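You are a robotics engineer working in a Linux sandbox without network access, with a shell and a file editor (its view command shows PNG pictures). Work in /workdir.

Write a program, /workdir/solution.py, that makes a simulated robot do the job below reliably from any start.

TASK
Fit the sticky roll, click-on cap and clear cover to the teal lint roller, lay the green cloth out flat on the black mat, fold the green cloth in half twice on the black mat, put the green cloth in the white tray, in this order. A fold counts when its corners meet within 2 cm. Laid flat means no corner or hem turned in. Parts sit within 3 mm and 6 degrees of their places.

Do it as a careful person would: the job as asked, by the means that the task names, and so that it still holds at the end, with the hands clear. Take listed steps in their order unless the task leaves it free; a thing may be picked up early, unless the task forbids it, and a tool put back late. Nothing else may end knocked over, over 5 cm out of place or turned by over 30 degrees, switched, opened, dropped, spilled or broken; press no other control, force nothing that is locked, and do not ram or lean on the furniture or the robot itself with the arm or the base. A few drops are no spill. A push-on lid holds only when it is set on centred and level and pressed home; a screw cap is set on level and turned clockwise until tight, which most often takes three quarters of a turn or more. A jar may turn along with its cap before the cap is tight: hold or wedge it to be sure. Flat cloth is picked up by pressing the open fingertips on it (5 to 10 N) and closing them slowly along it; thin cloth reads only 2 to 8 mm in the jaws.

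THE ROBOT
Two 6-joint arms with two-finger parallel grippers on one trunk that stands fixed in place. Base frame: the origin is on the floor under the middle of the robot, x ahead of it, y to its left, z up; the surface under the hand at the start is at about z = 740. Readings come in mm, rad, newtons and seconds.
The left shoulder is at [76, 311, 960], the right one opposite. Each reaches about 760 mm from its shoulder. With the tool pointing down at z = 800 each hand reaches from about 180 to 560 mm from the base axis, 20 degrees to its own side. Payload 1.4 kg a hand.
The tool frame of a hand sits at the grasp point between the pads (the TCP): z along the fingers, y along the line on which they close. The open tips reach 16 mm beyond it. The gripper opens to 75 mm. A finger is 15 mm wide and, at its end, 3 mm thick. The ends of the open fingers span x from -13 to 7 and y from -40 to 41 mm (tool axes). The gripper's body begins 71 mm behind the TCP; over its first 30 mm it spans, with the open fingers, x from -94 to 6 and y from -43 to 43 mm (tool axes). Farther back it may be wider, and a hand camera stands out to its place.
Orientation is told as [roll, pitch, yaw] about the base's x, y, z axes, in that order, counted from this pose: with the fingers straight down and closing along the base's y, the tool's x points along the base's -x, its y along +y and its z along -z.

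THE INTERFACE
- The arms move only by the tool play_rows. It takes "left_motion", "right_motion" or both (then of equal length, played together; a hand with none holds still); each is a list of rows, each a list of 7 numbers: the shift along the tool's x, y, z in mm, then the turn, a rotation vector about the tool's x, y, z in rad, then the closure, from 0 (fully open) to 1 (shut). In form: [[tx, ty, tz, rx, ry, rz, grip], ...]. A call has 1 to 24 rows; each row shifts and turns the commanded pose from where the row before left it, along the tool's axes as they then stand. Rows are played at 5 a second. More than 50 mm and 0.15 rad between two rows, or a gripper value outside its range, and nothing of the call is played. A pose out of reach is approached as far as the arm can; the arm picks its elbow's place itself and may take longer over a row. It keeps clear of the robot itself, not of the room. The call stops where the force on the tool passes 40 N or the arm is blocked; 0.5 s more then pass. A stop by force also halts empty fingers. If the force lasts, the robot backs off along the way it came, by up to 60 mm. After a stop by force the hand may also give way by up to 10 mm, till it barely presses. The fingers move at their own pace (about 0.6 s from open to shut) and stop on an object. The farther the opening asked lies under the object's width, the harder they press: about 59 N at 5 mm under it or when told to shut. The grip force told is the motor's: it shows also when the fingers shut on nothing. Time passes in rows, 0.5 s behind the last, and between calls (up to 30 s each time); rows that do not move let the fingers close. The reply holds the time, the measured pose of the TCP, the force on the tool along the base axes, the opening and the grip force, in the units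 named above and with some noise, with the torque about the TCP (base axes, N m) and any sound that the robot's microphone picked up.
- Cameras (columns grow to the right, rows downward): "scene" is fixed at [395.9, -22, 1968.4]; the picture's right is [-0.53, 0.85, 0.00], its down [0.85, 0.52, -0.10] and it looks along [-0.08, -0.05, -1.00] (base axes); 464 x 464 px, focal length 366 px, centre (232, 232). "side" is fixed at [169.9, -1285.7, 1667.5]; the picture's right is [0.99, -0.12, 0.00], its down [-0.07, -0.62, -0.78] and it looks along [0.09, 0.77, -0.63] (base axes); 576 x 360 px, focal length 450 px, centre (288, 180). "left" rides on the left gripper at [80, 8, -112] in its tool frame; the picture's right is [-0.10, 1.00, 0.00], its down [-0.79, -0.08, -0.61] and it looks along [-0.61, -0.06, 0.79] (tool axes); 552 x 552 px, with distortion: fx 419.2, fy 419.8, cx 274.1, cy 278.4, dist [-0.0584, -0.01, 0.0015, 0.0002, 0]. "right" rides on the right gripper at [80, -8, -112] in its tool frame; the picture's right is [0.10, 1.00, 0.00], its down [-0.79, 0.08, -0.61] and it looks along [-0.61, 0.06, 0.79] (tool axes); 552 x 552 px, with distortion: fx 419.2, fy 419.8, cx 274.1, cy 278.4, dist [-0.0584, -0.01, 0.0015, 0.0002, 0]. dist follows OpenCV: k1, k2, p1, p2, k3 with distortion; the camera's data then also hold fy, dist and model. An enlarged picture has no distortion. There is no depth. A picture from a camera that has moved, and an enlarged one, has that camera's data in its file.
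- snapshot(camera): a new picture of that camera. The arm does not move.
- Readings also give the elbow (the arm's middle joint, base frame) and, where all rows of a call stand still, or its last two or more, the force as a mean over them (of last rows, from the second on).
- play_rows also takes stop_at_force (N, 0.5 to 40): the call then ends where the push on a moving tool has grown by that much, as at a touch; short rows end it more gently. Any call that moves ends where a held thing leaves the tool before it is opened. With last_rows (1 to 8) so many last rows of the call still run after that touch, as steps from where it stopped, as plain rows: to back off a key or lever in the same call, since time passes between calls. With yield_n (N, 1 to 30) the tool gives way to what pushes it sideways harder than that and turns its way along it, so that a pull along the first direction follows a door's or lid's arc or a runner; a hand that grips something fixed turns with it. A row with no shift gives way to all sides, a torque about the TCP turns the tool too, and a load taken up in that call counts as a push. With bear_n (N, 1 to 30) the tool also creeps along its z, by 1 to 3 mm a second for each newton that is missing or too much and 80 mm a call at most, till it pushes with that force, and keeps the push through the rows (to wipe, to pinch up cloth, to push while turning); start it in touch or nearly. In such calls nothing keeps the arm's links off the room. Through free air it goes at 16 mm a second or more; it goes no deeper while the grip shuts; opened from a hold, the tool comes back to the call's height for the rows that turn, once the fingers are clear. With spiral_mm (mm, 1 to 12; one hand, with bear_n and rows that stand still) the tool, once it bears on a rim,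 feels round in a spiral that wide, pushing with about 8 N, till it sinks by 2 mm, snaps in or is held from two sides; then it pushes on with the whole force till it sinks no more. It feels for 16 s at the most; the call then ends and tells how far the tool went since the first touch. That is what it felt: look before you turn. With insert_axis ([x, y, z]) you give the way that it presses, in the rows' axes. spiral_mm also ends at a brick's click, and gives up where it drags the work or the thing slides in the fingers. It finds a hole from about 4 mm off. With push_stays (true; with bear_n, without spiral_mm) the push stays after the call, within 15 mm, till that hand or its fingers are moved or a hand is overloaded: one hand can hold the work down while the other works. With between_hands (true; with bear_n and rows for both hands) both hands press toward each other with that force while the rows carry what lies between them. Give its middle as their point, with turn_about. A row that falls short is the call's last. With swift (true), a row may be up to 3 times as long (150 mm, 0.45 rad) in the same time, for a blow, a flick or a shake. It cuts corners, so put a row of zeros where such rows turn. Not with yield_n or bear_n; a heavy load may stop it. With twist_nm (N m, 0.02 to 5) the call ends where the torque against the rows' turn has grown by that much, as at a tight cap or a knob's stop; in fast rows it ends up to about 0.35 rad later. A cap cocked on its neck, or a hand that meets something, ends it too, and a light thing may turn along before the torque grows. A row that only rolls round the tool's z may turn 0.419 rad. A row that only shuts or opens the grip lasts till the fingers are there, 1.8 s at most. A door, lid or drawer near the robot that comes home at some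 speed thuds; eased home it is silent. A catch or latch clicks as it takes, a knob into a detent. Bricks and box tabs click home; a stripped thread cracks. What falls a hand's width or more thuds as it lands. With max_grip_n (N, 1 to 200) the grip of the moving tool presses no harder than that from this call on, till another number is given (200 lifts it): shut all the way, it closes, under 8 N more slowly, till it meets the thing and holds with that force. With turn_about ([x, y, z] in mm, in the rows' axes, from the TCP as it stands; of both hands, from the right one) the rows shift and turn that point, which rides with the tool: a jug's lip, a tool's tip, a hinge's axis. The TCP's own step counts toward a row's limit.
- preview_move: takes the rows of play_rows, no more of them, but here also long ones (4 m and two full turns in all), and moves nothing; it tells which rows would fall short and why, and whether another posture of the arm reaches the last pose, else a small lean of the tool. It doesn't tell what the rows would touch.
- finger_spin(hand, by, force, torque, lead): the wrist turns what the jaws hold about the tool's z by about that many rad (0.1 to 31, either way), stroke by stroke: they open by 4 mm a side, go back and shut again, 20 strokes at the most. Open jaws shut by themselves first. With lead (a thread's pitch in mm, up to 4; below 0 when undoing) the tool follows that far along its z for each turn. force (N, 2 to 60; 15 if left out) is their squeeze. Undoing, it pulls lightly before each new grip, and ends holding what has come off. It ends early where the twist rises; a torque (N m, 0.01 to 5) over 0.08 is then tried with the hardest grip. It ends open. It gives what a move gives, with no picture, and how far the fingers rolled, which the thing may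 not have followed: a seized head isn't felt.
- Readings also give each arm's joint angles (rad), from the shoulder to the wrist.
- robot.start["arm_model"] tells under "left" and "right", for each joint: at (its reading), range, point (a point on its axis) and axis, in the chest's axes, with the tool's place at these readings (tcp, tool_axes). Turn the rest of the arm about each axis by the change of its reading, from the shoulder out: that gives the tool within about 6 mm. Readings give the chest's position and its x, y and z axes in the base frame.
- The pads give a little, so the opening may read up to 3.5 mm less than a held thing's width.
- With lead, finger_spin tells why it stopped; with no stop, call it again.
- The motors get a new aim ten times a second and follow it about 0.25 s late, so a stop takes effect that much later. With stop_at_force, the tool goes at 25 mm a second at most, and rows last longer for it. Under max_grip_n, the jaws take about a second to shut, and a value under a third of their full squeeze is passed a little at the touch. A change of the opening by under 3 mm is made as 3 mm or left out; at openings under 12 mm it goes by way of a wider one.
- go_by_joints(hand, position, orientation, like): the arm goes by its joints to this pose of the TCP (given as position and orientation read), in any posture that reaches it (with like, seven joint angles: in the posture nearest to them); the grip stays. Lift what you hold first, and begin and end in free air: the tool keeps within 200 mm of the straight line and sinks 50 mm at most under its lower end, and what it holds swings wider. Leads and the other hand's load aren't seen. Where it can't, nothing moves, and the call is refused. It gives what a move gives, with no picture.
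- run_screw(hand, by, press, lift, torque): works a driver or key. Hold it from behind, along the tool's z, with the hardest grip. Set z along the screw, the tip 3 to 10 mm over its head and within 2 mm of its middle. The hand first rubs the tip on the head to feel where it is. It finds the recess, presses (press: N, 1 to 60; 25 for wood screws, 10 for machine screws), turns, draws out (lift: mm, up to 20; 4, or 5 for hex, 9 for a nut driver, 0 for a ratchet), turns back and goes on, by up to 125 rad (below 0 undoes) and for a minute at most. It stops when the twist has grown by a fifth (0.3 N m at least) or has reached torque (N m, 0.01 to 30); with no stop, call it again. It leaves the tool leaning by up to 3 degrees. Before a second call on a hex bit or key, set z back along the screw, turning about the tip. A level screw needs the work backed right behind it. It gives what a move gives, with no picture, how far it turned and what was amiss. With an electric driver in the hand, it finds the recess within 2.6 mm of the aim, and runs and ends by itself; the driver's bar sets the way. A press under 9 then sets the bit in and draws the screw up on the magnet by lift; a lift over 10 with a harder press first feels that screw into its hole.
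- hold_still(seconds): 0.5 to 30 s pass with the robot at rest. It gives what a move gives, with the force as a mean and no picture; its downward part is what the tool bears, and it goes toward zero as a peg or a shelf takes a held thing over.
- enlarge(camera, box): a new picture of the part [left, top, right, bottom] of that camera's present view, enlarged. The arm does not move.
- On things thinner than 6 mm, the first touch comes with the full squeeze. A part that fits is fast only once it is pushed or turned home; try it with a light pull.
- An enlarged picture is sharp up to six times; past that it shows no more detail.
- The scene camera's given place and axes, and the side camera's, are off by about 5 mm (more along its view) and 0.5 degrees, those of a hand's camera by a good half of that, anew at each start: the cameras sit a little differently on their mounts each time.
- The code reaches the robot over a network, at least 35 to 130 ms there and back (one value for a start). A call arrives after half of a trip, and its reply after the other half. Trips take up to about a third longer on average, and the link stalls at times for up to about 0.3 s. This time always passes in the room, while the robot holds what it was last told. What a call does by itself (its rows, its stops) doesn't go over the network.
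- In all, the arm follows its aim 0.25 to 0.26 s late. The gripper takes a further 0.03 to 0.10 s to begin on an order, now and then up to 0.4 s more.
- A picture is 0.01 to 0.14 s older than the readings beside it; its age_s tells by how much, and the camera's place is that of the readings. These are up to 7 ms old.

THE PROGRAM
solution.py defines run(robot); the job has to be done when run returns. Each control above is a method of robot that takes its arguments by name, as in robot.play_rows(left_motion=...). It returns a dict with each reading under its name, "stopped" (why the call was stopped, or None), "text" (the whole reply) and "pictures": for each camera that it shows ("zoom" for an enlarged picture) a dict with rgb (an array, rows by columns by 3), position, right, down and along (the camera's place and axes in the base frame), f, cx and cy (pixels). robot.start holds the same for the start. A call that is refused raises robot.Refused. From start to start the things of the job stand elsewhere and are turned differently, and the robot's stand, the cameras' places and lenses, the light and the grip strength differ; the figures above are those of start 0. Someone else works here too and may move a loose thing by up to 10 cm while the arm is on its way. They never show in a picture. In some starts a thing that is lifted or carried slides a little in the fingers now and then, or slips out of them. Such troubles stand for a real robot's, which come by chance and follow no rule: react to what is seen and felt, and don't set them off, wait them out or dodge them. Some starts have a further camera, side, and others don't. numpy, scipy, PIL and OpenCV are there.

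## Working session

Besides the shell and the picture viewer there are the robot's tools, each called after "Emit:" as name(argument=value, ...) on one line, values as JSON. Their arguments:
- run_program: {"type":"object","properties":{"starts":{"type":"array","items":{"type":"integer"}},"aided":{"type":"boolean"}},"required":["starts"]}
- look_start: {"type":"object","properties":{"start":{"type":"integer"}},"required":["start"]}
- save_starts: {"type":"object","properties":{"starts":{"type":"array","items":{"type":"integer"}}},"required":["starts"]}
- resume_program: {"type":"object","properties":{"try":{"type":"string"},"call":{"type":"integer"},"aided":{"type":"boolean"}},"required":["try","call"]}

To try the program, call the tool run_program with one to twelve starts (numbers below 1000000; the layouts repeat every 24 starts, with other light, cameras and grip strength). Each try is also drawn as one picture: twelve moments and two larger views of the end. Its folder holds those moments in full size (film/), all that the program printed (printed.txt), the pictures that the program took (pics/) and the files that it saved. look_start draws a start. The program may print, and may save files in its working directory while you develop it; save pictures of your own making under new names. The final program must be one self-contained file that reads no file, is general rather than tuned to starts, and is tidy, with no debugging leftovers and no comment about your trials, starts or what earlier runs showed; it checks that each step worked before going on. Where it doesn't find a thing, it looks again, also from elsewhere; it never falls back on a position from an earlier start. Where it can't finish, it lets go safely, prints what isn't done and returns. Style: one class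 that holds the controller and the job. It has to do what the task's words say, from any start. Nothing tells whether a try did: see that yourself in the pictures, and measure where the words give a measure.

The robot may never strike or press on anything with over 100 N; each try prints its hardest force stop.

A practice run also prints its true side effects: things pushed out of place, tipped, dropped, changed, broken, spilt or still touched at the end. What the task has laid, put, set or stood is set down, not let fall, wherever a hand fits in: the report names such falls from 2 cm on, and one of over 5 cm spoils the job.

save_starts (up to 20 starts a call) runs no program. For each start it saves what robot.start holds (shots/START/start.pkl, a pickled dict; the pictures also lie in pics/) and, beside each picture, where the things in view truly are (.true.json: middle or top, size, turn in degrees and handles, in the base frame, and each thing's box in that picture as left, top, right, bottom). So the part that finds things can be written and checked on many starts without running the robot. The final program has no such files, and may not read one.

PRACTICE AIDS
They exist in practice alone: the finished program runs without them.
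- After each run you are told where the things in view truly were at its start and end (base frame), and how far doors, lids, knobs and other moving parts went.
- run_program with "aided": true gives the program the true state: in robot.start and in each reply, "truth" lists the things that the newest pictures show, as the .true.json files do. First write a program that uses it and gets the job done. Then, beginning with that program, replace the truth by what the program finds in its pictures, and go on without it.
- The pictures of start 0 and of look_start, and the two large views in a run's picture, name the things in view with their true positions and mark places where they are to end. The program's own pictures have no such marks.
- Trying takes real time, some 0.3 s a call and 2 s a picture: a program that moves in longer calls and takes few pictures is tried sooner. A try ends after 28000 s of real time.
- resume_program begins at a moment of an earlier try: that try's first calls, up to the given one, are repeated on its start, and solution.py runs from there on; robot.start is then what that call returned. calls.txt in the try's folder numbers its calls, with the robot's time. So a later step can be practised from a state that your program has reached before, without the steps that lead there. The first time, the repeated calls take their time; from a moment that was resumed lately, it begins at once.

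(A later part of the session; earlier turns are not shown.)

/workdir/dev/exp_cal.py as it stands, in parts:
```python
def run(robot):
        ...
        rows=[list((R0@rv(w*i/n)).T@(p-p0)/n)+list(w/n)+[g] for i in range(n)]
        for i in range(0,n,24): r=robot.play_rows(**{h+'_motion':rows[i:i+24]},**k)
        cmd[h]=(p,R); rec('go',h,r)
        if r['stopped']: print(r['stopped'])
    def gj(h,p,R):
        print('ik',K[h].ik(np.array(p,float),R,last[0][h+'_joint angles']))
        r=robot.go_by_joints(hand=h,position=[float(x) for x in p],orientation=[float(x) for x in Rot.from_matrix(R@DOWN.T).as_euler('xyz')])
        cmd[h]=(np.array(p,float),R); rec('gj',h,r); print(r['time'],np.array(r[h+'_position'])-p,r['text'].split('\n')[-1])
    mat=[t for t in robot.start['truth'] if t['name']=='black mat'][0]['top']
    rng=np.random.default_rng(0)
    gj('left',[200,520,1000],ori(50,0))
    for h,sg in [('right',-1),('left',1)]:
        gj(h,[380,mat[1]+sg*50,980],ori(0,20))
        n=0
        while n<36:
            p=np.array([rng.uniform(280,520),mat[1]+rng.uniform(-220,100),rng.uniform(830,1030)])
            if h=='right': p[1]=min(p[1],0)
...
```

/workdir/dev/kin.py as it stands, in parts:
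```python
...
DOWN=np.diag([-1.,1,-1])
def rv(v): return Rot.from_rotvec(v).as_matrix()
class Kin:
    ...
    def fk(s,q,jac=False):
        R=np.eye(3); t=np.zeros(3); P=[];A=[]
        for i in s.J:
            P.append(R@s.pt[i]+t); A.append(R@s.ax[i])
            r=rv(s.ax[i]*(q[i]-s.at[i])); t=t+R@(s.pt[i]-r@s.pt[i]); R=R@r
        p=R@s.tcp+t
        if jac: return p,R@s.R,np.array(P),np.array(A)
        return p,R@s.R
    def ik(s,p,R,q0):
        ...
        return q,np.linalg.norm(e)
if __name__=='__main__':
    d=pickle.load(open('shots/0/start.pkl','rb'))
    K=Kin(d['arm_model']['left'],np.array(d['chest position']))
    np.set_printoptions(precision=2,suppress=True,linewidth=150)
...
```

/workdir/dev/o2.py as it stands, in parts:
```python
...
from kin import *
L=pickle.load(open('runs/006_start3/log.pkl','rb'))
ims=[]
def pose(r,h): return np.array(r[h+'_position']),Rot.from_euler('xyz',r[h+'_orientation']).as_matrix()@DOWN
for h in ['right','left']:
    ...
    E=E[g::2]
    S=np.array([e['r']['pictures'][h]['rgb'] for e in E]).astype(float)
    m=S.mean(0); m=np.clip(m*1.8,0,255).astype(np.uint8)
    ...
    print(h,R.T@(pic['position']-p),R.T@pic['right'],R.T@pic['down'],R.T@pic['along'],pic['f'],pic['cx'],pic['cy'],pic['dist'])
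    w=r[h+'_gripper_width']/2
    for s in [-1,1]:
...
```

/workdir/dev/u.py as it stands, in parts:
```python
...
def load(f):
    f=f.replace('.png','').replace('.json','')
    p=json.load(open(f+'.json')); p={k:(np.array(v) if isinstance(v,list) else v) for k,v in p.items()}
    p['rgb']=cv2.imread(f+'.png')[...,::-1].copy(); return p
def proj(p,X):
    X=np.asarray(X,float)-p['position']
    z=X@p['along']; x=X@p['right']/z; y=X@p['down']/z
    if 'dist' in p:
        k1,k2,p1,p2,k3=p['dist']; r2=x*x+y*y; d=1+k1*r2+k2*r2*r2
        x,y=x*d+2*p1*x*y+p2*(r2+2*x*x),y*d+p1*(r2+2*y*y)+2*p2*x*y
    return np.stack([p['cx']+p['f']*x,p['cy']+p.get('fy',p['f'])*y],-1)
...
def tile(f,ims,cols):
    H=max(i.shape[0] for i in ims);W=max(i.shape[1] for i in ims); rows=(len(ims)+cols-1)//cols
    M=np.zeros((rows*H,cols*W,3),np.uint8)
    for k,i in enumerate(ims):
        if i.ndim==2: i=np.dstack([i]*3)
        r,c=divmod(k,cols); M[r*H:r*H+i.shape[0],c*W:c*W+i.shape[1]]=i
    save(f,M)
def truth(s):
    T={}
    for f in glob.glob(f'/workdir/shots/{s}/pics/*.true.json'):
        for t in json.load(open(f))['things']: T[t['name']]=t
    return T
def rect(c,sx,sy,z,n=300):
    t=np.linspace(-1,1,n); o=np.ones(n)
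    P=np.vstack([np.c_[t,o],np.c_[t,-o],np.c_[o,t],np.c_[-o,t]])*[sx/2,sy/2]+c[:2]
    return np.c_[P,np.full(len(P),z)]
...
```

View /workdir/dev/t.png

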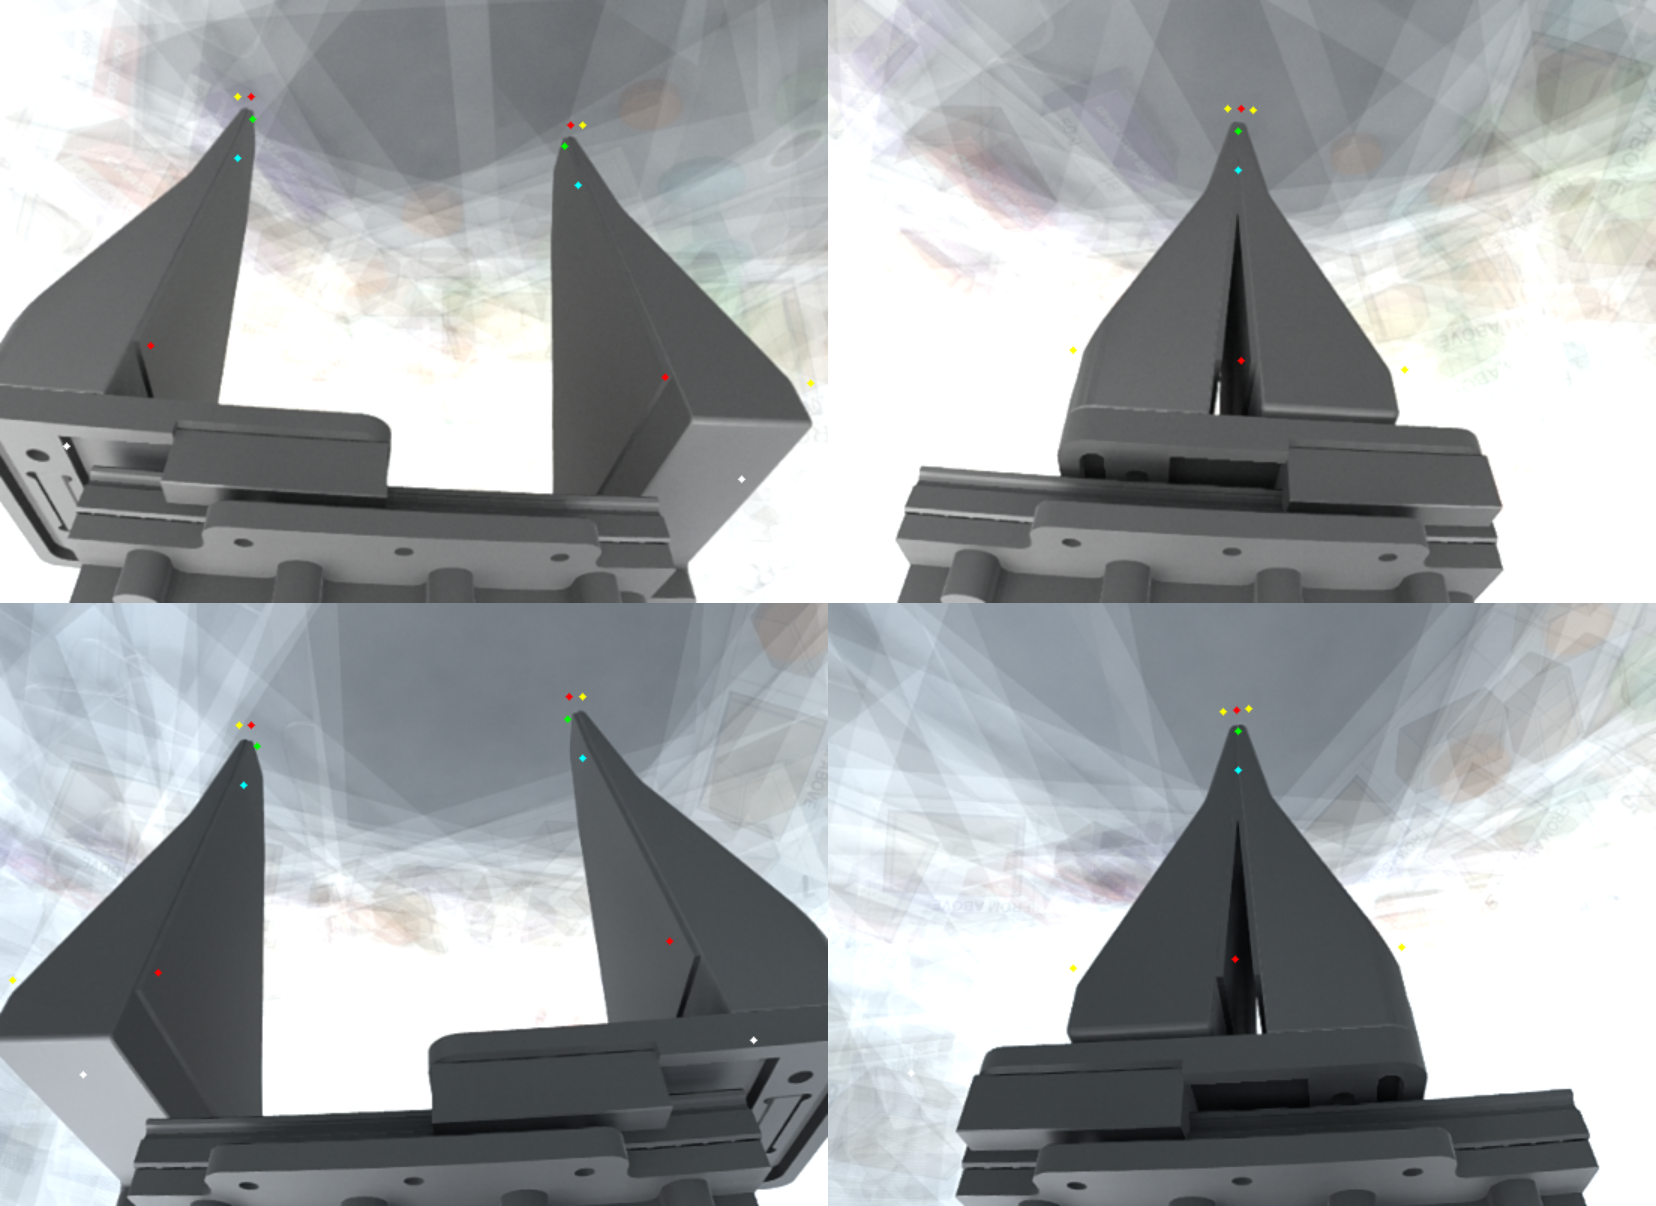

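```bash
cd /workdir; cat > dev/fit1.py <<'E'
from u import *
from kin import *
import sys
from scipy.optimize import least_squares
from scipy.ndimage import map_coordinates, gaussian_filter
def pose(r,h): return np.array(r[h+'_position']),Rot.from_euler('xyz',r[h+'_orientation']).as_matrix()@DOWN
def gmask(pic,p,R,w):
    m=np.zeros(pic['rgb'].shape[:2],np.uint8)
    for s in [-1,1]:
        X=np.array([[6,s*w,17],[6,s*(w+4),17],[-13,s*w,10],[6,s*w,-70],[6,s*(w+26),-55],[6,s*(w+26),-75],[-94,s*w,-58]])
        cv2.fillConvexPoly(m,cv2.convexHull(proj(pic,p+X@R.T).astype(np.int32)),1)
    m[392:]=1
    return cv2.dilate(m,np.ones((15,15),np.uint8))>0
def withpose(pic,c,A):
    q=dict(pic); q['position']=c; q['right'],q['down'],q['along']=A.T; return q
def axes(pic): return Rot.from_matrix(np.c_[pic['right'],pic['down'],pic['along']]).as_matrix()
def vis(pic,X,m):
    Y=(X-pic['position'])@axes(pic); ok=(Y[:,2]>50)&(np.hypot(Y[:,0],Y[:,1])<1.05*Y[:,2])
    uv=proj(pic,X); ok&=(uv>4).all(1)&(uv<547).all(1)
    ok[ok]&=~m[uv[ok,1].astype(int),uv[ok,0].astype(int)]
    return uv,ok
def run(name,s,h):
    L=pickle.load(open(f'runs/{name}/log.pkl','rb')); T=truth(s); c=np.array(T['black mat']['top'])
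    K=Kin(L['start']['arm_model'][h],np.array(L['start']['chest position']))
    n=60; X=rect(c,440,490,740,n); N=np.repeat([[0,1,0],[0,-1,0],[1,0,0],[-1,0,0.]],n,0); Tn=np.cross(N,[0,0,1.])
    V=[]
    for i,e in enumerate(L['log']):
        if e['tag']=='pic' and e['h']==h:
            r=L['log'][i-1]['r']; pic=e['r']['pictures'][h]; p,R=pose(r,h)
            q=np.array(r[h+'_joint angles']); 
            qc,_=K.ik(*e['cmd'],q)
            g=gaussian_filter(np.log(pic['rgb'].astype(float).mean(2)+8),1.0)
            V.append(dict(pic=pic,q=q,qc=qc,p=p,R=R,m=gmask(pic,p,R,r[h+'_gripper_width']/2),g=g))
    mt=np.mean([v['R'].T@(v['pic']['position']-v['p']) for v in V],0); mR=Rot.from_matrix([v['R'].T@axes(v['pic']) for v in V]).mean().as_matrix()
    for v in V:
        A=axes(v['pic']); v['R']=A@mR.T; v['p']=v['pic']['position']-v['R']@mt
        v['q']=K.ik(v['p'],v['R'],v['q'])[0]
    def find(v,pic,rad):
        uv,ok=vis(pic,X,v['m'])
        t=proj(pic,X+Tn)-uv; t/=np.linalg.norm(t,axis=1)[:,None]; nn=np.c_[-t[:,1],t[:,0]]; nn*=np.sign(((proj(pic,X+N)-uv)*nn).sum(1))[:,None]
        I=np.where(ok)[0]; d=np.arange(-rad,rad+.1,.5)
        S=uv[I,None]+d[None,:,None]*nn[I,None]
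        P=map_coordinates(v['g'],[S[...,1]-.5,S[...,0]-.5],order=1,mode='nearest'); G=P[:,4:]-P[:,:-4]
        bad=map_coordinates(v['m'].astype(np.uint8),[S[...,1],S[...,0]],order=0,cval=1)[:,2:-2]>0; G[bad]=0
        first=(G>0.25).argmax(1); W=np.arange(G.shape[1])[None]; k=np.where((W>=first[:,None])&(W<first[:,None]+8),G,0).argmax(1); a=np.arange(len(I)); good=(G[a,k]>0.25)&(k>0)&(k<G.shape[1]-1); k=np.clip(k,1,G.shape[1]-2)
        sub=0.5*(G[a,k-1]-G[a,k+1])/(G[a,k-1]-2*G[a,k]+G[a,k+1]-1e-9)
        off=d[k+2]+.5*np.clip(sub,-1,1)
        v['obs']=(I[good],(uv[I]+off[:,None]*nn[I])[good],nn[I][good])
    def grav(v):
        p,R,P,A=K.fk(v['q'],True)
        ms=[(0.5*(P[1]+P[2]),1.2,1),(0.5*(P[2]+P[3]),1.0,2),(P[4],0.45,3),(P[5],0.4,4),(p+R@[-40,0,-90],0.7,5)]
        return np.array([sum(np.cross((x-P[j])/1000,[0,0,-9.81*m])@A[j] for x,m,k in ms if k>=j) for j in range(6)])
    for v in V: v['tau']=grav(v)
    def cam(x,v,model):
        q=v['q'].copy(); q[K.J]+=x[:6]
        if model>=1: q[K.J]+=x[12:18]*v['tau']
        if model>=2: q[K.J]+=x[18:24]*np.tanh(v['tau']/0.03)
        if model>=3: q[K.J]+=x[24:30]*np.sign((v['qc']-v['q'])[K.J])
        p,R=K.fk(q); return withpose(v['pic'],p+R@(mt+x[6:9]),R@rv(x[9:12])@mR),p,R
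    def res(x,model):
        o=[]
        for v in V:
            I,uv,nn=v['obs']; o.append(((proj(cam(x,v,model)[0],X[I])-uv)*nn).sum(1))
        return np.concatenate(o+[x[:6]/0.1,x[6:9]/3,x[9:12]/0.005,x[12:]/0.1])
    x=np.zeros(30)
    for model,rad in [(0,50),(0,20),(1,12),(2,12),(2,8),(0,0),(1,0),(2,0),(3,0)]:
        if rad:
            for v in V: find(v,cam(x,v,model)[0],rad)
        if model<1: x[12:]=0
        x=least_squares(res,x,args=(model,),loss='soft_l1',x_scale='jac',max_nfev=12).x
        r=res(x,model)[:-30]
        if not rad: print(model,len(r),'med %.2f p90 %.2f'%(np.median(abs(r)),np.percentile(abs(r),90)),'off',np.degrees(x[:6]),'mnt',x[6:9],np.degrees(x[9:12]),'\n   ',np.degrees(x[12:18]),np.degrees(x[18:24]),np.degrees(x[24:]))
    E=np.array([np.r_[cam(x,v,3)[1]-v['p'],np.degrees(Rot.from_matrix(cam(x,v,3)[2]@v['R'].T).as_rotvec())] for v in V]); print('tcp err',E.mean(0),E.std(0))
    print('lag',np.degrees(np.percentile([abs(v['qc']-v['q'])[K.J] for v in V],[25,50,75,95],axis=0)))
    pickle.dump((V,x),open(f'dev/fit_{name}_{h}.pkl','wb'))
if __name__=='__main__':
  for name,s in [('006_start3',3),('006_start22',22)]:
    for h in ['right','left']: print(name,h); run(name,s,h)
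E
time python3 dev/fit1.py
```

```text
006_start3 right
0 2228 med 0.90 p90 2.82 off [-0.41 -0.24  1.43 -2.81 -1.93 -2.18] mnt [ 7.66  0.21 -9.77] [ 0.13 -0.37 -0.01] 
    [0. 0. 0. 0. 0. 0.] [0. 0. 0. 0. 0. 0.] [0. 0. 0. 0. 0. 0.]
1 2228 med 0.78 p90 2.14 off [-0.58 -3.78  2.96 -2.85 -2.07 -2.28] mnt [ 4.42  0.75 -0.53] [ 0.18 -0.02 -0.02] 
    [-0.    0.15 -0.05  0.8   2.16  7.86] [0. 0. 0. 0. 0. 0.] [0. 0. 0. 0. 0. 0.]
2 2228 med 0.74 p90 2.13 off [-0.57 -1.94  1.54 -2.94 -2.05 -2.26] mnt [ 4.27  0.74 -0.32] [ 0.17 -0.03 -0.02] 
    [ 0.    0.15 -0.05  0.76  1.84  0.42] [-0.   -1.94  1.54  0.04  0.06  0.25] [0. 0. 0. 0. 0. 0.]
3 2228 med 0.62 p90 1.67 off [-0.6  -2.04  1.43 -2.96 -2.08 -2.31] mnt [ 4.17  0.8  -0.76] [ 0.18 -0.01 -0.02] 
    [-0.    0.16  0.01  0.73  1.68  0.43] [-0.   -2.04  1.43  0.03  0.08  0.04] [-0.11 -0.02  0.01 -0.04 -0.04 -0.13]
tcp err [-1.74  0.26  3.43  2.49 -1.58  1.87] [1.96 1.47 2.53 0.65 0.89 0.4 ]
lag [[0.17 0.54 0.25 0.09 0.24 0.3 ]
 [0.28 0.71 0.58 0.31 0.33 0.43]
 [0.36 0.86 0.87 0.64 0.48 0.54]
 [0.44 1.14 1.61 0.84 0.64 0.76]]
006_start3 left
0 1913 med 1.12 p90 3.62 off [ 0.08  1.01  1.15  0.35  2.56 -1.06] mnt [-3.04  4.1   2.25] [ 0.32  0.05 -0.05] 
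    [0. 0. 0. 0. 0. 0.] [0. 0. 0. 0. 0. 0.] [0. 0. 0. 0. 0. 0.]
1 1913 med 1.02 p90 3.36 off [-0.07  4.05  1.97  0.58  2.33 -1.1 ] mnt [-1.23  4.47 -5.06] [ 0.4  -0.16 -0.05] 
    [ 0.   -0.11 -0.47  0.43 -2.45  0.57] [0. 0. 0. 0. 0. 0.] [0. 0. 0. 0. 0. 0.]
2 1913 med 1.03 p90 3.39 off [-0.05  1.99  0.8   0.49  2.35 -1.12] mnt [-1.25  4.84 -5.09] [ 0.43 -0.16 -0.05] 
    [ 0.   -0.11 -0.38  0.26 -2.65 -0.02] [ 0.    1.99  0.8   0.09  0.03 -0.07] [0. 0. 0. 0. 0. 0.]
3 1913 med 0.79 p90 2.28 off [-0.2   2.35 -0.2   1.57  2.27 -1.25] mnt [ 1.13  4.79 -6.38] [ 0.51 -0.14 -0.05] 
    [-0.   -0.12 -0.27  0.22 -2.51 -0.15] [-0.    2.35 -0.2   0.06  0.01 -0.01] [-0.16 -0.02  0.03 -0.01 -0.09 -0.23]
tcp err [  5.04   8.02 -17.06   4.01   0.21  -0.51] [1.99 1.47 1.87 0.4  0.65 0.45]
lag [[0.21 0.59 0.26 0.24 0.22 0.18]
 [0.27 0.82 0.51 0.51 0.3  0.33]
 [0.35 1.02 1.   0.78 0.45 0.49]
 [0.53 1.39 1.53 1.04 0.52 0.62]]
006_start22 right
0 2126 med 1.21 p90 4.11 off [-0.57  2.09 -2.43  2.42  0.02  1.54] mnt [-3.83  0.75  2.15] [ 0.15 -0.03 -0.01] 
    [0. 0. 0. 0. 0. 0.] [0. 0. 0. 0. 0. 0.] [0. 0. 0. 0. 0. 0.]
1 2126 med 1.04 p90 2.60 off [-0.51  3.43 -3.45  2.07  0.1   1.42] mnt [-1.71 -1.22  0.96] [-0.14 -0.35  0.03] 
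    [ 0.   -0.11  0.21  0.18 -0.75 52.25] [0. 0. 0. 0. 0. 0.] [0. 0. 0. 0. 0. 0.]
2 2126 med 1.02 p90 2.59 off [-0.5   3.45 -3.37  1.89  0.12  1.43] mnt [-1.85 -1.25  0.27] [-0.15 -0.34  0.03] 
    [ 0.   -0.12  0.21  0.03 -1.2   0.14] [-0.    0.02  0.08  0.06  0.05  1.61] [0. 0. 0. 0. 0. 0.]
3 2126 med 0.80 p90 2.25 off [-0.5   1.22 -1.46  1.77  0.08  1.38] mnt [-3.38 -0.33  1.24] [-0.06 -0.21  0.01] 
    [-0.   -0.07  0.23  0.32 -1.12  0.14] [-0.    1.22 -1.46  0.01  0.09  0.58] [-0.19 -0.01  0.01  0.01 -0.1  -0.12]
tcp err [ 0.95 -2.76 -4.16 -0.87  1.69 -1.82] [1.51 1.41 1.85 0.4  0.44 0.3 ]
lag [[0.12 0.51 0.35 0.14 0.29 0.29]
 [0.21 0.74 0.6  0.32 0.36 0.41]
 [0.24 0.86 0.9  0.5  0.48 0.52]
 [0.31 1.22 1.36 0.83 0.61 0.64]]
006_start22 left
0 2082 med 1.05 p90 2.39 off [-0.25  0.99  0.4   0.03  1.45  0.97] mnt [-1.31 -0.61 -5.64] [ 0.33 -0.01  0.01] 
    [0. 0. 0. 0. 0. 0.] [0. 0. 0. 0. 0. 0.] [0. 0. 0. 0. 0. 0.]
1 2082 med 0.69 p90 2.29 off [-0.24  1.    1.61  0.76  1.45  0.96] mnt [-0.65 -0.55  0.15] [ 0.33 -0.18  0.01] 
    [ 0.   -0.02 -0.41  1.12  0.85 11.86] [0. 0. 0. 0. 0. 0.] [0. 0. 0. 0. 0. 0.]
2 2082 med 0.70 p90 2.07 off [-0.27  0.7   0.44  0.52  1.46  0.91] mnt [-0.03 -0.22 -2.3 ] [ 0.38 -0.2   0.  ] 
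    [-0.   -0.04 -0.24  0.48 -0.19  0.4 ] [0.   0.7  0.49 0.22 0.11 0.5 ] [0. 0. 0. 0. 0. 0.]
3 2082 med 0.40 p90 1.23 off [-0.17  0.9  -0.22  0.58  1.52  1.02] mnt [ 0.61  0.12 -5.64] [ 0.44 -0.19 -0.  ] 
    [ 0.   -0.04 -0.03  0.13  0.13 -0.26] [-0.    0.9  -0.22  0.19  0.06  0.05] [-0.15 -0.05 -0.02 -0.01 -0.04 -0.15]
tcp err [ 2.33  5.13 -7.74  2.04  0.22  1.4 ] [1.53 0.97 1.2  0.25 0.38 0.35]
lag [[0.25 0.65 0.36 0.26 0.28 0.28]
 [0.29 0.83 0.53 0.41 0.39 0.33]
 [0.36 0.94 0.76 0.66 0.48 0.49]
 [0.43 1.25 1.1  1.   0.64 0.61]]
real	1m18.959s
user	1m38.465s
sys	0m5.115s
```

```bash
cd /workdir; cat > dev/lag.py <<'E'
from u import *
from kin import *
for name in ['006_start3','006_start22']:
  L=pickle.load(open(f'runs/{name}/log.pkl','rb'))
  for h in ['right','left']:
    V,x=pickle.load(open(f'dev/fit_{name}_{h}.pkl','rb'))
    K=Kin(L['start']['arm_model'][h],np.array(L['start']['chest position']))
    G=[e for e in L['log'] if e['tag'] in('go','gj') and e['h']==h]
    rows=[]
    k=0
    for a,b in zip(G[:-1],G[1:]):
        if b['tag']!='go': continue
        v=V[k];k+=1
        (p0,R0),(p1,R1)=a['cmd'],b['cmd']; w=Rot.from_matrix(R0.T@R1).as_rotvec()
        qm=K.ik(p0+.8*(p1-p0),R0@rv(w*.8),v['qc'])[0]
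        p,R,P,A=K.fk(v['q'],True); J=np.vstack([np.cross(A,p-P).T/1000,A.T]); tau=J.T@np.r_[b['r'][h+'_force'],b['r'][h+'_moment']]
        rows.append((np.degrees(v['qc']-qm)[K.J],np.degrees(v['qc']-v['q'])[K.J],v['tau'],tau))
    D,E,T,M=map(np.array,zip(*rows))
    print(name,h)
    for j in range(6):
        ok=abs(D[:,j])>1.0
        A=np.c_[np.sign(D[ok,j]),np.ones(ok.sum()),abs(D[ok,j])*np.sign(D[ok,j]),np.sign(D[ok,j])*(abs(T[ok,j])-abs(T[:,j]).mean()),T[ok,j]-T[:,j].mean()]
        c=np.linalg.lstsq(A,E[ok,j],rcond=1e-3)[0]
        print(j,ok.sum(),'sign,bias,speed,load,grav',c,'res %.2f'%np.std(A@c-E[ok,j]),'tau/rad',np.polyfit(np.radians(E[:,j]),M[:,j],1), 'tau g',T[:,j].mean().round(1))
E
python3 dev/lag.py
```

```text
006_start3 right
0 30 sign,bias,speed,load,grav [ 0.3   0.01 -0.    0.    0.  ] res 0.11 tau/rad [-7.62 -0.  ] tau g 0.0
1 32 sign,bias,speed,load,grav [ 0.65 -0.06  0.04  0.08 -0.05] res 0.25 tau/rad [8.15 0.19] tau g 8.6
2 32 sign,bias,speed,load,grav [ 0.42 -0.3   0.06 -0.01  0.48] res 0.45 tau/rad [-34.81  -0.02] tau g 5.2
3 30 sign,bias,speed,load,grav [ 0.33  0.1   0.01 -0.16 -0.26] res 0.29 tau/rad [2.24 0.11] tau g 0.3
4 32 sign,bias,speed,load,grav [ 0.32 -0.09  0.02  0.22  0.13] res 0.15 tau/rad [-5.34  0.01] tau g 0.0
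5 34 sign,bias,speed,load,grav [ 0.34 -0.    0.01 -0.    0.  ] res 0.15 tau/rad [-0.96 -0.01] tau g -0.0
006_start3 left
0 23 sign,bias,speed,load,grav [ 0.3   0.07 -0.01  0.    0.  ] res 0.10 tau/rad [-10.4   -0.01] tau g 0.0
1 25 sign,bias,speed,load,grav [ 1.01 -0.24  0.01  0.17 -0.14] res 0.24 tau/rad [18.73  0.17] tau g 11.1
2 31 sign,bias,speed,load,grav [0.63 0.18 0.02 0.65 0.67] res 0.53 tau/rad [-48.6    0.27] tau g 5.6
3 28 sign,bias,speed,load,grav [ 0.32 -0.24  0.08 -0.44  0.64] res 0.31 tau/rad [42.25  0.3 ] tau g 0.5
4 28 sign,bias,speed,load,grav [ 0.16 -0.01  0.05 -0.13 -0.16] res 0.11 tau/rad [-1.27  0.  ] tau g -0.0
5 35 sign,bias,speed,load,grav [0.36 0.11 0.   0.   0.  ] res 0.16 tau/rad [-5.45 -0.01] tau g -0.0
006_start22 right
0 30 sign,bias,speed,load,grav [ 0.22 -0.02 -0.    0.    0.  ] res 0.09 tau/rad [-8.34  0.01] tau g 0.0
1 28 sign,bias,speed,load,grav [ 0.59 -0.02  0.08  0.13 -0.08] res 0.14 tau/rad [13.04  0.1 ] tau g 9.2
2 28 sign,bias,speed,load,grav [ 0.53 -0.35  0.03 -0.12  0.32] res 0.31 tau/rad [-52.03  -0.19] tau g 5.2
3 29 sign,bias,speed,load,grav [ 0.3   0.18  0.01  0.02 -0.09] res 0.25 tau/rad [24.56  0.08] tau g 0.3
4 28 sign,bias,speed,load,grav [ 0.32 -0.05  0.02 -0.02  0.02] res 0.13 tau/rad [-1.87  0.01] tau g 0.0
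5 34 sign,bias,speed,load,grav [ 0.37 -0.07  0.   -0.    0.  ] res 0.18 tau/rad [-2.51 -0.03] tau g -0.0
006_start22 left
0 28 sign,bias,speed,load,grav [ 0.3   0.03 -0.    0.    0.  ] res 0.08 tau/rad [-23.04  -0.02] tau g 0.0
1 25 sign,bias,speed,load,grav [ 0.92 -0.14 -0.01  0.   -0.03] res 0.21 tau/rad [10.62  0.15] tau g 10.5
2 30 sign,bias,speed,load,grav [ 0.62  0.19 -0.03  0.11  0.31] res 0.45 tau/rad [-32.8    0.25] tau g 5.5
3 24 sign,bias,speed,load,grav [ 0.78 -0.24 -0.06  0.18 -0.13] res 0.35 tau/rad [12.31  0.16] tau g 0.5
4 27 sign,bias,speed,load,grav [0.3  0.04 0.04 0.23 0.01] res 0.13 tau/rad [-1.82  0.01] tau g 0.0
5 35 sign,bias,speed,load,grav [ 0.27  0.01  0.01 -0.   -0.  ] res 0.16 tau/rad [-6.71  0.01] tau g -0.0
```

```bash
cd /workdir; cat > dev/exp_id.py <<'E'
def run(robot):
    import pickle
    np.set_printoptions(precision=2,suppress=True,linewidth=170)
    chest=np.array(robot.start['chest position']); h='right'
    K=Kin(robot.start['arm_model'][h],chest)
    def pose(r): return np.array(r[h+'_position']),Rot.from_euler('xyz',r[h+'_orientation']).as_matrix()@DOWN
    def ori(yaw,tilt,roll=0): return rv([0,0,np.radians(yaw)])@rv([0,-np.radians(tilt),0])@rv([np.radians(roll),0,0])@DOWN
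    S=dict(cmd=pose(robot.start),q=np.array(robot.start[h+'_joint angles'])); log=[]
    def play(poses,g=0,tag='',**k):
        rows=[];p0,R0=S['cmd']
        for p,R in poses:
            rows.append(list(R0.T@(p-p0))+list(Rot.from_matrix(R0.T@R).as_rotvec())+[g]); p0,R0=p,R
        for i in range(0,len(rows),24): r=robot.play_rows(**{h+'_motion':rows[i:i+24]},**k)
        S['cmd']=(p0,R0); S['q']=K.ik(*pose(r),S['q'])[0]; qc=K.ik(p0,R0,S['q'])[0]
        log.append(dict(tag=tag,qc=qc,q=S['q'],cmd=S['cmd'],pose=pose(r),r={k:v for k,v in r.items() if k!='truth'}))
        if r['stopped']: print(tag,r['stopped'])
        return r
    def go(p,R,step=30,**k):
        p0,R0=S['cmd']; p=np.array(p,float); w=Rot.from_matrix(R0.T@R).as_rotvec()
        n=int(max(1,np.ceil(np.linalg.norm(p-p0)/step),np.ceil(np.linalg.norm(w)/0.12)))
        return play([(p0+(p-p0)*i/n,R0@rv(w*i/n)) for i in range(1,n+1)],**k)
    go([480,-150,950],ori(20,30))
    q0=K.ik(*S['cmd'],S['q'])[0]
    for a in list(np.arange(0,3.1,.25))+list(np.arange(2.75,-3.1,-.25))+list(np.arange(-2.75,.1,.25)):
        q=q0.copy(); q[K.J]+=np.radians(a)*np.array([1,1,1,1,1,1]); play([K.fk(q)],tag='stair')
    # slow vertical line
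    for z in list(range(950,880,-5))+list(range(880,951,10)):
        go([480,-150,z],ori(20,30),step=2.5,tag='line')
    # pressing
    for tilt in [0,40]:
        go([480,-200,800],ori(10,tilt),g=1)
        for z in range(760,690,-5): r=go([480,-200,z],ori(10,tilt),step=5,g=1,tag='press%d'%tilt);
        go([480,-200,800],ori(10,tilt),g=1,step=10,tag='up')
        p,R=pose(log[-1]['r'])
        r=robot.go_by_joints(hand=h,position=list(p),orientation=list(Rot.from_matrix(R@DOWN.T).as_euler('xyz'))); print('gj',pose(r)[0]-p,r['time']-log[-1]['r']['time']); S['cmd']=(p,R)
    pickle.dump(dict(log=log,start=robot.start),open('log.pkl','wb'))
E
(sed '/^if __name__/,$d' dev/kin.py; cat dev/exp_id.py) > solution.py
```

```text
(no output)
```

Emit:
run_program(starts=[3])

```text
start 3: the program ran to its end; ended at 102 s after 106 calls; force stops 1, the hardest at 44 N; side effects: none; picture: runs/007_start3/film.png
truly, at the start (base frame, mm): teal lint roller middle [495.0, 330.0, 832.0], turned -89.0 degrees; sticky roll middle [578.0, 299.0, 790.0], turned -163.0 degrees; clear cover middle [637.0, 213.0, 800.0], turned -152.0 degrees; click-on cap middle [460.0, 214.0, 746.0], turned 173.0 degrees; green cloth middle [336.0, 345.0, 762.0], its own corners [[248.0, 387.0, 745.0], [332.0, 299.0, 742.0], [273.0, 286.0, 769.0], [427.0, 469.0, 744.0]], 23% lying open; black mat top [475.0, -55.0, 740.0], turned -90.0 degrees; cloth tray top [385.0, -435.0, 744.0], turned -90.0 degrees
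truly, at the end (base frame, mm): teal lint roller middle [495.0, 330.0, 832.0], turned -89.0 degrees; sticky roll middle [578.0, 299.0, 790.0], turned -163.0 degrees; clear cover middle [637.0, 213.0, 800.0], turned -152.0 degrees; click-on cap middle [460.0, 214.0, 746.0], turned 173.0 degrees; green cloth middle [336.0, 345.0, 762.0], its own corners [[248.0, 387.0, 745.0], [332.0, 299.0, 742.0], [273.0, 286.0, 769.0], [427.0, 469.0, 744.0]], 23% lying open; black mat top [475.0, -55.0, 740.0], turned -90.0 degrees; cloth tray top [385.0, -435.0, 744.0], turned -90.0 degrees; upholstery soap pack middle [570.0, -345.0, 749.0], turned 0.0 degrees; chair glide pack middle [570.0, -430.0, 749.0], turned 0.0 degrees; white tray middle [385.0, -435.0, 752.0], turned -90.0 degrees; mailer leaflet middle [824.0, -55.0, 873.0], turned -90.0 degrees
gj [ 0.1  0.4 -0.4] 0.8000000000000114
press40 stopped in row 1 (right hand): the force on the tool passed its limit at 44 N (the readings are from after the stop); the commanded pose is now the measured one
gj [-0.2 -0.1 -0.3] 0.7000000000000028
```

```bash
cd /workdir; cat > dev/id.py <<'E'
from u import *
from kin import *
L=pickle.load(open(sorted(glob.glob('runs/*'))[-1]+'/log.pkl','rb'))
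J=[0,1,3,4,5,6]
for e in L['log']:
    print(e['tag'],np.degrees(e['qc']-e['q'])[J],np.round(e['pose'][0]-e['cmd'][0],1),*([e['pose'][0],e['r']['right_force'],e['r']['right_moment']] if e['tag'].startswith('pr') else []))
E
python3 dev/id.py
```

```text
 [-0.14  0.51  0.21 -0.24 -0.45 -0.37] [0.  0.1 4.7]
stair [-0.02  0.42  0.29 -0.23 -0.38 -0.26] [ 0.6 -0.6  4.5]
stair [ 0.07  0.76 -0.05  0.35 -0.19 -0.  ] [ 1.6 -0.6  5.8]
stair [ 0.23  0.93 -0.08  0.56  0.08  0.26] [ 2.5 -0.9  7.2]
stair [ 0.34  0.79 -0.18  0.62  0.43  0.49] [ 2.4 -1.   5.6]
stair [0.14 0.71 0.01 0.7  0.   0.25] [ 3.3 -0.1  6.2]
stair [0.35 0.77 0.23 0.65 0.35 0.46] [ 4.5 -0.4  7.7]
stair [0.18 0.73 0.19 0.78 0.13 0.13] [4.6 0.6 7.2]
stair [0.27 0.79 0.2  0.54 0.49 0.44] [3.8 0.4 7.3]
stair [0.26 0.49 0.22 0.37 0.47 0.28] [3.  0.3 5. ]
stair [0.28 0.59 0.44 0.38 0.47 0.47] [4.2 0.5 6.9]
stair [0.27 0.84 0.12 0.61 0.3  0.38] [4.  0.  7.1]
stair [0.33 0.58 0.36 0.33 0.33 0.28] [ 4.  -0.2  6.3]
stair [0.23 0.78 0.11 0.55 0.4  0.45] [3.5 0.5 6.5]
stair [ 0.23  0.5  -0.18  0.37  0.14  0.18] [ 1.5 -0.9  2.9]
stair [-0.07  0.22 -0.39  0.11 -0.09 -0.01] [-1.3 -0.3 -0.4]
stair [-0.22 -0.05 -0.27 -0.2  -0.34 -0.38] [-2.4  0.  -2. ]
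stair [-0.34 -0.22 -0.54 -0.2  -0.38 -0.24] [-4.   0.1 -4.6]
stair [-0.24 -0.56 -0.52 -0.22 -0.44 -0.43] [-3.9 -0.7 -7. ]
stair [-0.25 -0.66 -0.11 -0.24 -0.39 -0.29] [-2.1  0.2 -5.6]
stair [-0.2  -0.9  -0.31 -0.26 -0.3  -0.52] [-3.2 -0.1 -8.4]
stair [-0.3  -0.97 -0.5  -0.34 -0.29 -0.31] [ -4.6   0.  -10.1]
stair [-0.26 -0.75 -0.49 -0.4  -0.32 -0.29] [-4.4 -0.3 -8.7]
stair [-0.29 -0.92 -0.33 -0.67 -0.46 -0.56] [-4.8 -0.3 -9.4]
stair [-0.39 -1.04 -0.22 -0.6  -0.49 -0.56] [-4.2  0.6 -9.8]
stair [-0.45 -0.74 -0.51 -0.33 -0.46 -0.28] [-4.4  0.9 -8.9]
stair [-0.33 -0.93 -0.49 -0.51 -0.5  -0.47] [ -4.7  -0.1 -10.5]
stair [-0.4  -0.66 -0.51 -0.26 -0.52 -0.31] [-3.8  0.7 -8.3]
stair [-0.48 -0.76 -0.53 -0.48 -0.67 -0.62] [-4.8  0.8 -9.6]
stair [-0.31 -0.89 -0.37 -0.57 -0.36 -0.32] [-4.2  0.4 -9.9]
stair [-0.27 -0.89 -0.42 -0.54 -0.26 -0.32] [ -4.2   0.3 -10.2]
stair [-0.18 -0.83 -0.59 -0.39 -0.22 -0.16] [ -4.   -0.3 -10.6]
stair [-0.28 -0.68 -0.68 -0.29 -0.42 -0.39] [-4.   0.1 -9.9]
stair [-0.11 -0.87 -0.42 -0.55 -0.19 -0.21] [ -3.6  -0.6 -10.3]
stair [-0.14 -0.58 -0.68 -0.03 -0.08 -0.22] [-2.8  0.3 -8.9]
stair [-0.23 -0.71 -0.88 -0.16 -0.37 -0.41] [ -4.   -0.1 -11.4]
stair [-0.25 -0.8  -1.03  0.   -0.19 -0.44] [ -4.1   0.7 -12.8]
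stair [-0.37 -0.81 -0.79 -0.3  -0.49 -0.3 ] [ -4.1   0.7 -12. ]
stair [-0.17 -0.59 -0.54 -0.02 -0.26 -0.08] [-2.1  0.1 -8. ]
stair [ 0.05 -0.29 -0.34  0.23 -0.04  0.14] [-0.1 -0.7 -4. ]
stair [ 0.17 -0.03 -0.14  0.41  0.27  0.48] [ 1.3 -0.6 -0.4]
stair [0.25 0.23 0.08 0.24 0.19 0.33] [ 1.6 -1.3  2.7]
stair [0.18 0.46 0.14 0.49 0.15 0.51] [ 2.6 -0.6  5.3]
stair [0.17 0.67 0.15 0.45 0.17 0.34] [ 2.4 -0.4  6.9]
stair [0.28 0.52 0.26 0.32 0.4  0.31] [ 2.5 -0.6  6.2]
stair [0.3  0.71 0.28 0.47 0.44 0.29] [ 3.2 -0.3  7.9]
stair [0.23 0.55 0.45 0.02 0.31 0.4 ] [ 2.2 -0.5  6.9]
stair [0.3  0.89 0.32 0.38 0.53 0.25] [ 3.  -0.   9.3]
stair [0.27 0.62 0.47 0.23 0.47 0.43] [3.2 0.  7.8]
stair [0.22 0.84 0.24 0.43 0.19 0.48] [ 3.2 -0.5  8.3]
line [0.22 0.86 0.18 0.47 0.19 0.47] [ 3.1 -0.5  8.2]
line [ 0.13  0.73  0.42 -0.27  0.1   0.35] [ 1.2 -0.6  7.5]
line [ 0.06  0.77  0.38 -0.15  0.07  0.29] [1.4 0.  7.7]
line [ 0.08  0.74  0.3  -0.05  0.08  0.31] [ 1.6 -0.1  7.2]
line [ 0.03  0.66  0.39 -0.16  0.06  0.27] [1.5 0.2 6.9]
line [ 0.08  0.62  0.4  -0.03  0.14  0.3 ] [2.2 0.3 6.9]
line [0.09 0.57 0.35 0.07 0.14 0.31] [2.4 0.3 6.4]
line [0.11 0.73 0.24 0.01 0.15 0.33] [1.9 0.  6.9]
line [ 0.01  0.58  0.57 -0.26  0.05  0.25] [2.2 0.6 7.2]
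line [ 0.04  0.52  0.61 -0.14  0.06  0.27] [3.  0.7 7.2]
line [ 0.03  0.67  0.21 -0.01  0.14  0.32] [1.7 0.5 6.2]
line [ 0.06  0.5   0.64 -0.26  0.16  0.34] [2.8 0.7 7. ]
line [-0.02  0.49  0.54 -0.04  0.03  0.22] [3.1 1.2 6.7]
line [ 0.06  0.55  0.52 -0.07  0.04  0.24] [3.2 0.6 6.9]
line [ 0.04  0.43  0.71 -0.14  0.06  0.27] [3.8 1.  7. ]
line [ 0.2  -0.34 -0.34  0.48  0.15  0.27] [ 0.1 -1.4 -3.8]
line [-0.02 -0.96 -0.47  0.43  0.12  0.24] [-1.8 -0.3 -9.2]
line [ 0.09 -1.06 -0.29  0.28  0.11  0.23] [-1.2 -1.  -9.1]
line [ 0.1  -1.04 -0.27  0.24  0.12  0.24] [-1.  -1.  -8.9]
line [ 0.05 -1.08 -0.33  0.28  0.15  0.29] [-1.  -0.5 -9.5]
line [ 0.03 -0.92 -0.57  0.37  0.15  0.28] [-1.5 -0.6 -9.6]
line [ 0.17 -0.97 -0.78  0.57  0.18  0.35] [ -1.1  -1.5 -10.9]
 [-0.38  0.71 -0.11 -0.08 -0.02  0.34] [0.4 2.7 4.8]
press0 [-0.3   0.74  0.88 -0.75  0.07  0.3 ] [3.9 3.2 8.8] [ 483.9 -196.8  768.8] [-0.1, -0.2, 1.5] [0.03, 0.0, 0.03]
press0 [-0.32  0.77  0.48 -0.39  0.07  0.27] [3.2 3.3 7.5] [ 483.2 -196.7  762.5] [-0.5, 0.0, 0.8] [0.01, 0.02, 0.01]
press0 [-0.34  0.89  0.47 -0.39  0.07  0.26] [3.7 3.5 8.3] [ 483.7 -196.5  758.3] [0.4, 0.0, 0.7] [-0.03, 0.01, 0.01]
press0 [-0.3   1.05  0.78 -0.85  0.07  0.3 ] [ 4.3  3.3 10.8] [ 484.3 -196.7  755.8] [-1.8, 0.9, 3.8] [0.01, -0.01, 0.0]
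press0 [-0.3   1.62  0.9  -1.54  0.07  0.3 ] [ 4.2  3.3 15.8] [ 484.2 -196.7  755.8] [0.0, 0.4, 5.8] [0.01, 0.03, 0.01]
press0 [-0.3   2.19  0.94 -2.16  0.07  0.3 ] [ 4.2  3.3 20.5] [ 484.2 -196.7  755.5] [-0.2, 0.1, 7.5] [0.01, 0.02, 0.05]
press0 [-0.3   2.65  1.22 -3.    0.07  0.3 ] [ 4.2  3.3 25.3] [ 484.2 -196.7  755.3] [-1.8, -1.2, 9.5] [-0.03, 0.01, 0.01]
press0 [-0.31  3.21  1.27 -3.62  0.07  0.29] [ 4.2  3.4 30. ] [ 484.2 -196.6  755. ] [-2.7, -0.2, 9.9] [-0.02, 0.04, 0.01]
press0 [-0.32  3.82  1.29 -4.25  0.07  0.28] [ 4.2  3.5 34.9] [ 484.2 -196.5  754.9] [-3.8, 0.1, 13.1] [-0.03, 0.07, 0.03]
press0 [-0.32  4.43  1.28 -4.85  0.07  0.28] [ 4.2  3.5 39.7] [ 484.2 -196.5  754.7] [-3.5, -0.2, 14.4] [-0.03, 0.05, -0.01]
press0 [-0.33  4.91  1.49 -5.71  0.08  0.27] [ 4.   3.5 44.5] [ 484.  -196.5  754.5] [-5.5, -1.1, 17.2] [-0.03, 0.04, 0.04]
press0 [-0.36  5.36  1.78 -6.63 -0.03  0.24] [ 4.   3.5 49.4] [ 484.  -196.5  754.4] [-4.7, -0.9, 18.8] [-0.08, 0.05, 0.03]
press0 [-0.37  5.88  1.94 -7.43 -0.02  0.23] [ 4.   3.6 54.3] [ 484.  -196.4  754.3] [-5.4, -1.3, 21.5] [-0.08, 0.06, 0.0]
press0 [-0.37  6.42  2.07 -8.21 -0.01  0.23] [ 4.   3.6 59.2] [ 484.  -196.4  754.2] [-3.9, -1.1, 21.6] [-0.05, 0.07, 0.01]
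up [-0.28 -1.27 -0.21  0.16  0.07  0.21] [-4.5  1.1 -9.9]
 [ 0.34 -1.07  1.08 -0.96  0.67  0.03] [ 1.  -0.4 -4.2]
press40 [ 0.17  0.72  0.44 -0.58  0.35 -0.  ] [3.5 0.6 6.1] [ 483.5 -199.4  766.1] [0.1, -0.3, 1.4] [0.03, 0.06, -0.01]
press40 [ 0.14  0.66  0.52 -0.89  0.16 -0.12] [2.9 0.2 5.3] [ 482.9 -199.8  760.3] [0.2, -0.5, 1.4] [0.0, 0.06, -0.01]
press40 [ 0.09  0.82  0.51 -0.92  0.19 -0.07] [3.2 0.7 6.3] [ 483.2 -199.3  756.3] [-0.8, -0.1, 0.5] [0.0, 0.03, -0.01]
press40 [ 0.12  0.81  0.37 -0.66  0.13 -0.13] [3.3 0.4 6.1] [ 483.3 -199.6  751.1] [0.3, 0.2, 1.7] [0.0, 0.01, 0.0]
press40 [ 0.12  1.34  0.19 -0.83  0.23 -0.12] [3.3 0.7 8.7] [ 483.3 -199.3  748.7] [-1.3, -0.9, 3.8] [0.02, 0.01, 0.01]
press40 [ 0.06  2.25  0.16 -1.72  0.16 -0.08] [ 3.3  0.9 13.3] [ 483.3 -199.1  748.3] [-6.7, -2.2, 10.0] [0.01, 0.03, 0.02]
press40 [ 0.19  3.22  0.01 -2.42  0.27 -0.06] [ 3.6  0.3 18.1] [ 483.6 -199.7  748.1] [-7.9, -3.0, 15.8] [0.03, 0.08, 0.01]
press40 [ 0.12  4.16 -0.15 -3.09  0.11 -0.11] [ 3.7  0.4 22.8] [ 483.7 -199.6  747.8] [-13.5, -3.6, 20.7] [0.01, 0.12, 0.03]
press40 [ 0.05  5.12 -0.27 -3.93  0.06 -0.16] [ 3.6  0.8 27.4] [ 483.6 -199.2  747.4] [-17.7, -4.8, 26.2] [0.0, 0.1, 0.02]
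press40 [ 0.05  6.1  -0.52 -4.55  0.06 -0.15] [ 3.6  0.8 32.1] [ 483.6 -199.2  747.1] [-22.0, -5.0, 30.7] [0.02, 0.07, 0.02]
press40 [ 0.16  7.53 -0.85 -5.64  0.24 -0.07] [ 3.1  0.3 38.7] [ 483.1 -199.7  748.7] [0.0, -0.1, 0.4] [-0.03, -0.01, 0.01]
press40 [ 0.26  8.55 -1.02 -6.43  0.35 -0.08] [ 3.5 -0.1 43.7] [ 483.5 -200.1  748.7] [-4.1, -1.0, 4.5] [-0.01, 0.0, -0.03]
press40 [ 0.15  9.54 -1.2  -7.24  0.27 -0.16] [ 3.4  0.6 48.4] [ 483.4 -199.4  748.4] [-6.6, -1.9, 9.0] [-0.02, 0.06, -0.01]
press40 [ 0.18 10.56 -1.44 -8.02  0.29 -0.14] [ 3.4  0.4 53.2] [ 483.4 -199.6  748.2] [-9.6, -2.0, 14.8] [-0.03, 0.09, 0.01]
up [ 0.17  5.05  0.9  -5.71  0.3  -0.1 ] [-2.1 -0.9 28.9]
```

```bash
cd /workdir; cat > dev/const.py <<'E'
from u import *
from kin import *
A=[]
for s in range(24):
    d=pickle.load(open(f'shots/{s}/start.pkl','rb'))
    for h in ['left','right']:
        K=Kin(d['arm_model'][h],np.array(d['chest position']))
        p,R,P,ax=K.fk([0,0,0,np.pi/2,0,np.pi/2,0],True)
        pic=d['pictures'][h]; t=np.array(d[h+'_position']); Rt=Rot.from_euler('xyz',d[h+'_orientation']).as_matrix()@DOWN
        sg=1 if h=='left' else -1
        A.append(np.r_[P[0]*[1,sg,1],P[1,[0,2]],P[2,[0,2]],P[3,[0,2]],P[4,0],P[5,2],p*[1,sg,1],Rt.T@(pic['position']-t)*[1,sg,1],Rt.T@pic['along']*[100,sg*100,100],Rt.T@pic['right']*[sg*100,100,sg*100],pic['f'],pic['cx'],pic['cy']])
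A=np.array(A); print(A[::2].mean(0),A[1::2].mean(0),A.std(0),sep='\n')
L=pickle.load(open('runs/007_start3/log.pkl','rb')); K=Kin(L['start']['arm_model']['right'],np.array(L['start']['chest position']))
for tag in ['press0','press40']:
    E=[e for e in L['log'] if e['tag']==tag][4:(14 if tag=='press0' else 10)]
    T=[];D=[]
    for e in E:
        p,R,P,ax=K.fk(e['q'],True); J=np.vstack([np.cross(ax,p-P).T/1000,ax.T]); T.append(-J.T@np.r_[e['r']['right_force'],e['r']['right_moment']]); D.append((e['qc']-e['q'])[K.J])
    T=np.array(T);D=np.array(D); print(tag,[np.polyfit(D[:,j],T[:,j],1) for j in (1,2,3)])
# finger pictures
ims=[]
for s in [0,5,6,13]:
    d=pickle.load(open(f'shots/{s}/start.pkl','rb')); im=d['pictures']['left']['rgb']
    ims+= [cv2.resize(im[190:290,120:220],None,fx=4,fy=4,interpolation=cv2.INTER_CUBIC),cv2.resize(im[190:290,350:450],None,fx=4,fy=4,interpolation=cv2.INTER_CUBIC)]
tile('dev/t.png',ims,4)
E
python3 dev/const.py
```

```text
[  60.01  300.    919.08   80.    959.98   80.01 1223.98  325.01 1283.97  399.   1283.97  565.29  300.   1239.98   80.06    7.76 -112.51  -60.91   -5.95   79.08   -9.75
   99.52   -0.03  419.2   274.1   278.4 ]
[  60.01  300.    919.08   80.01  959.98   80.   1223.97  325.01 1283.98  399.02 1283.98  565.31  300.01 1239.99   80.01    7.82 -111.17  -60.9    -6.     79.09   -9.77
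   99.52    0.02  419.2   274.1   278.4 ]
[0.1  0.11 0.11 0.11 0.11 0.11 0.11 0.11 0.12 0.1  0.13 0.1  0.13 0.13 0.21 0.25 0.69 0.07 0.14 0.06 0.14 0.01 0.11 0.   0.   0.  ]
press0 [array([69.86,  0.16]), array([65.89, -0.12]), array([17.64,  0.07])]
press40 [array([80.3 , -0.36]), array([156.2 ,  -0.26]), array([16.75,  0.44])]
```

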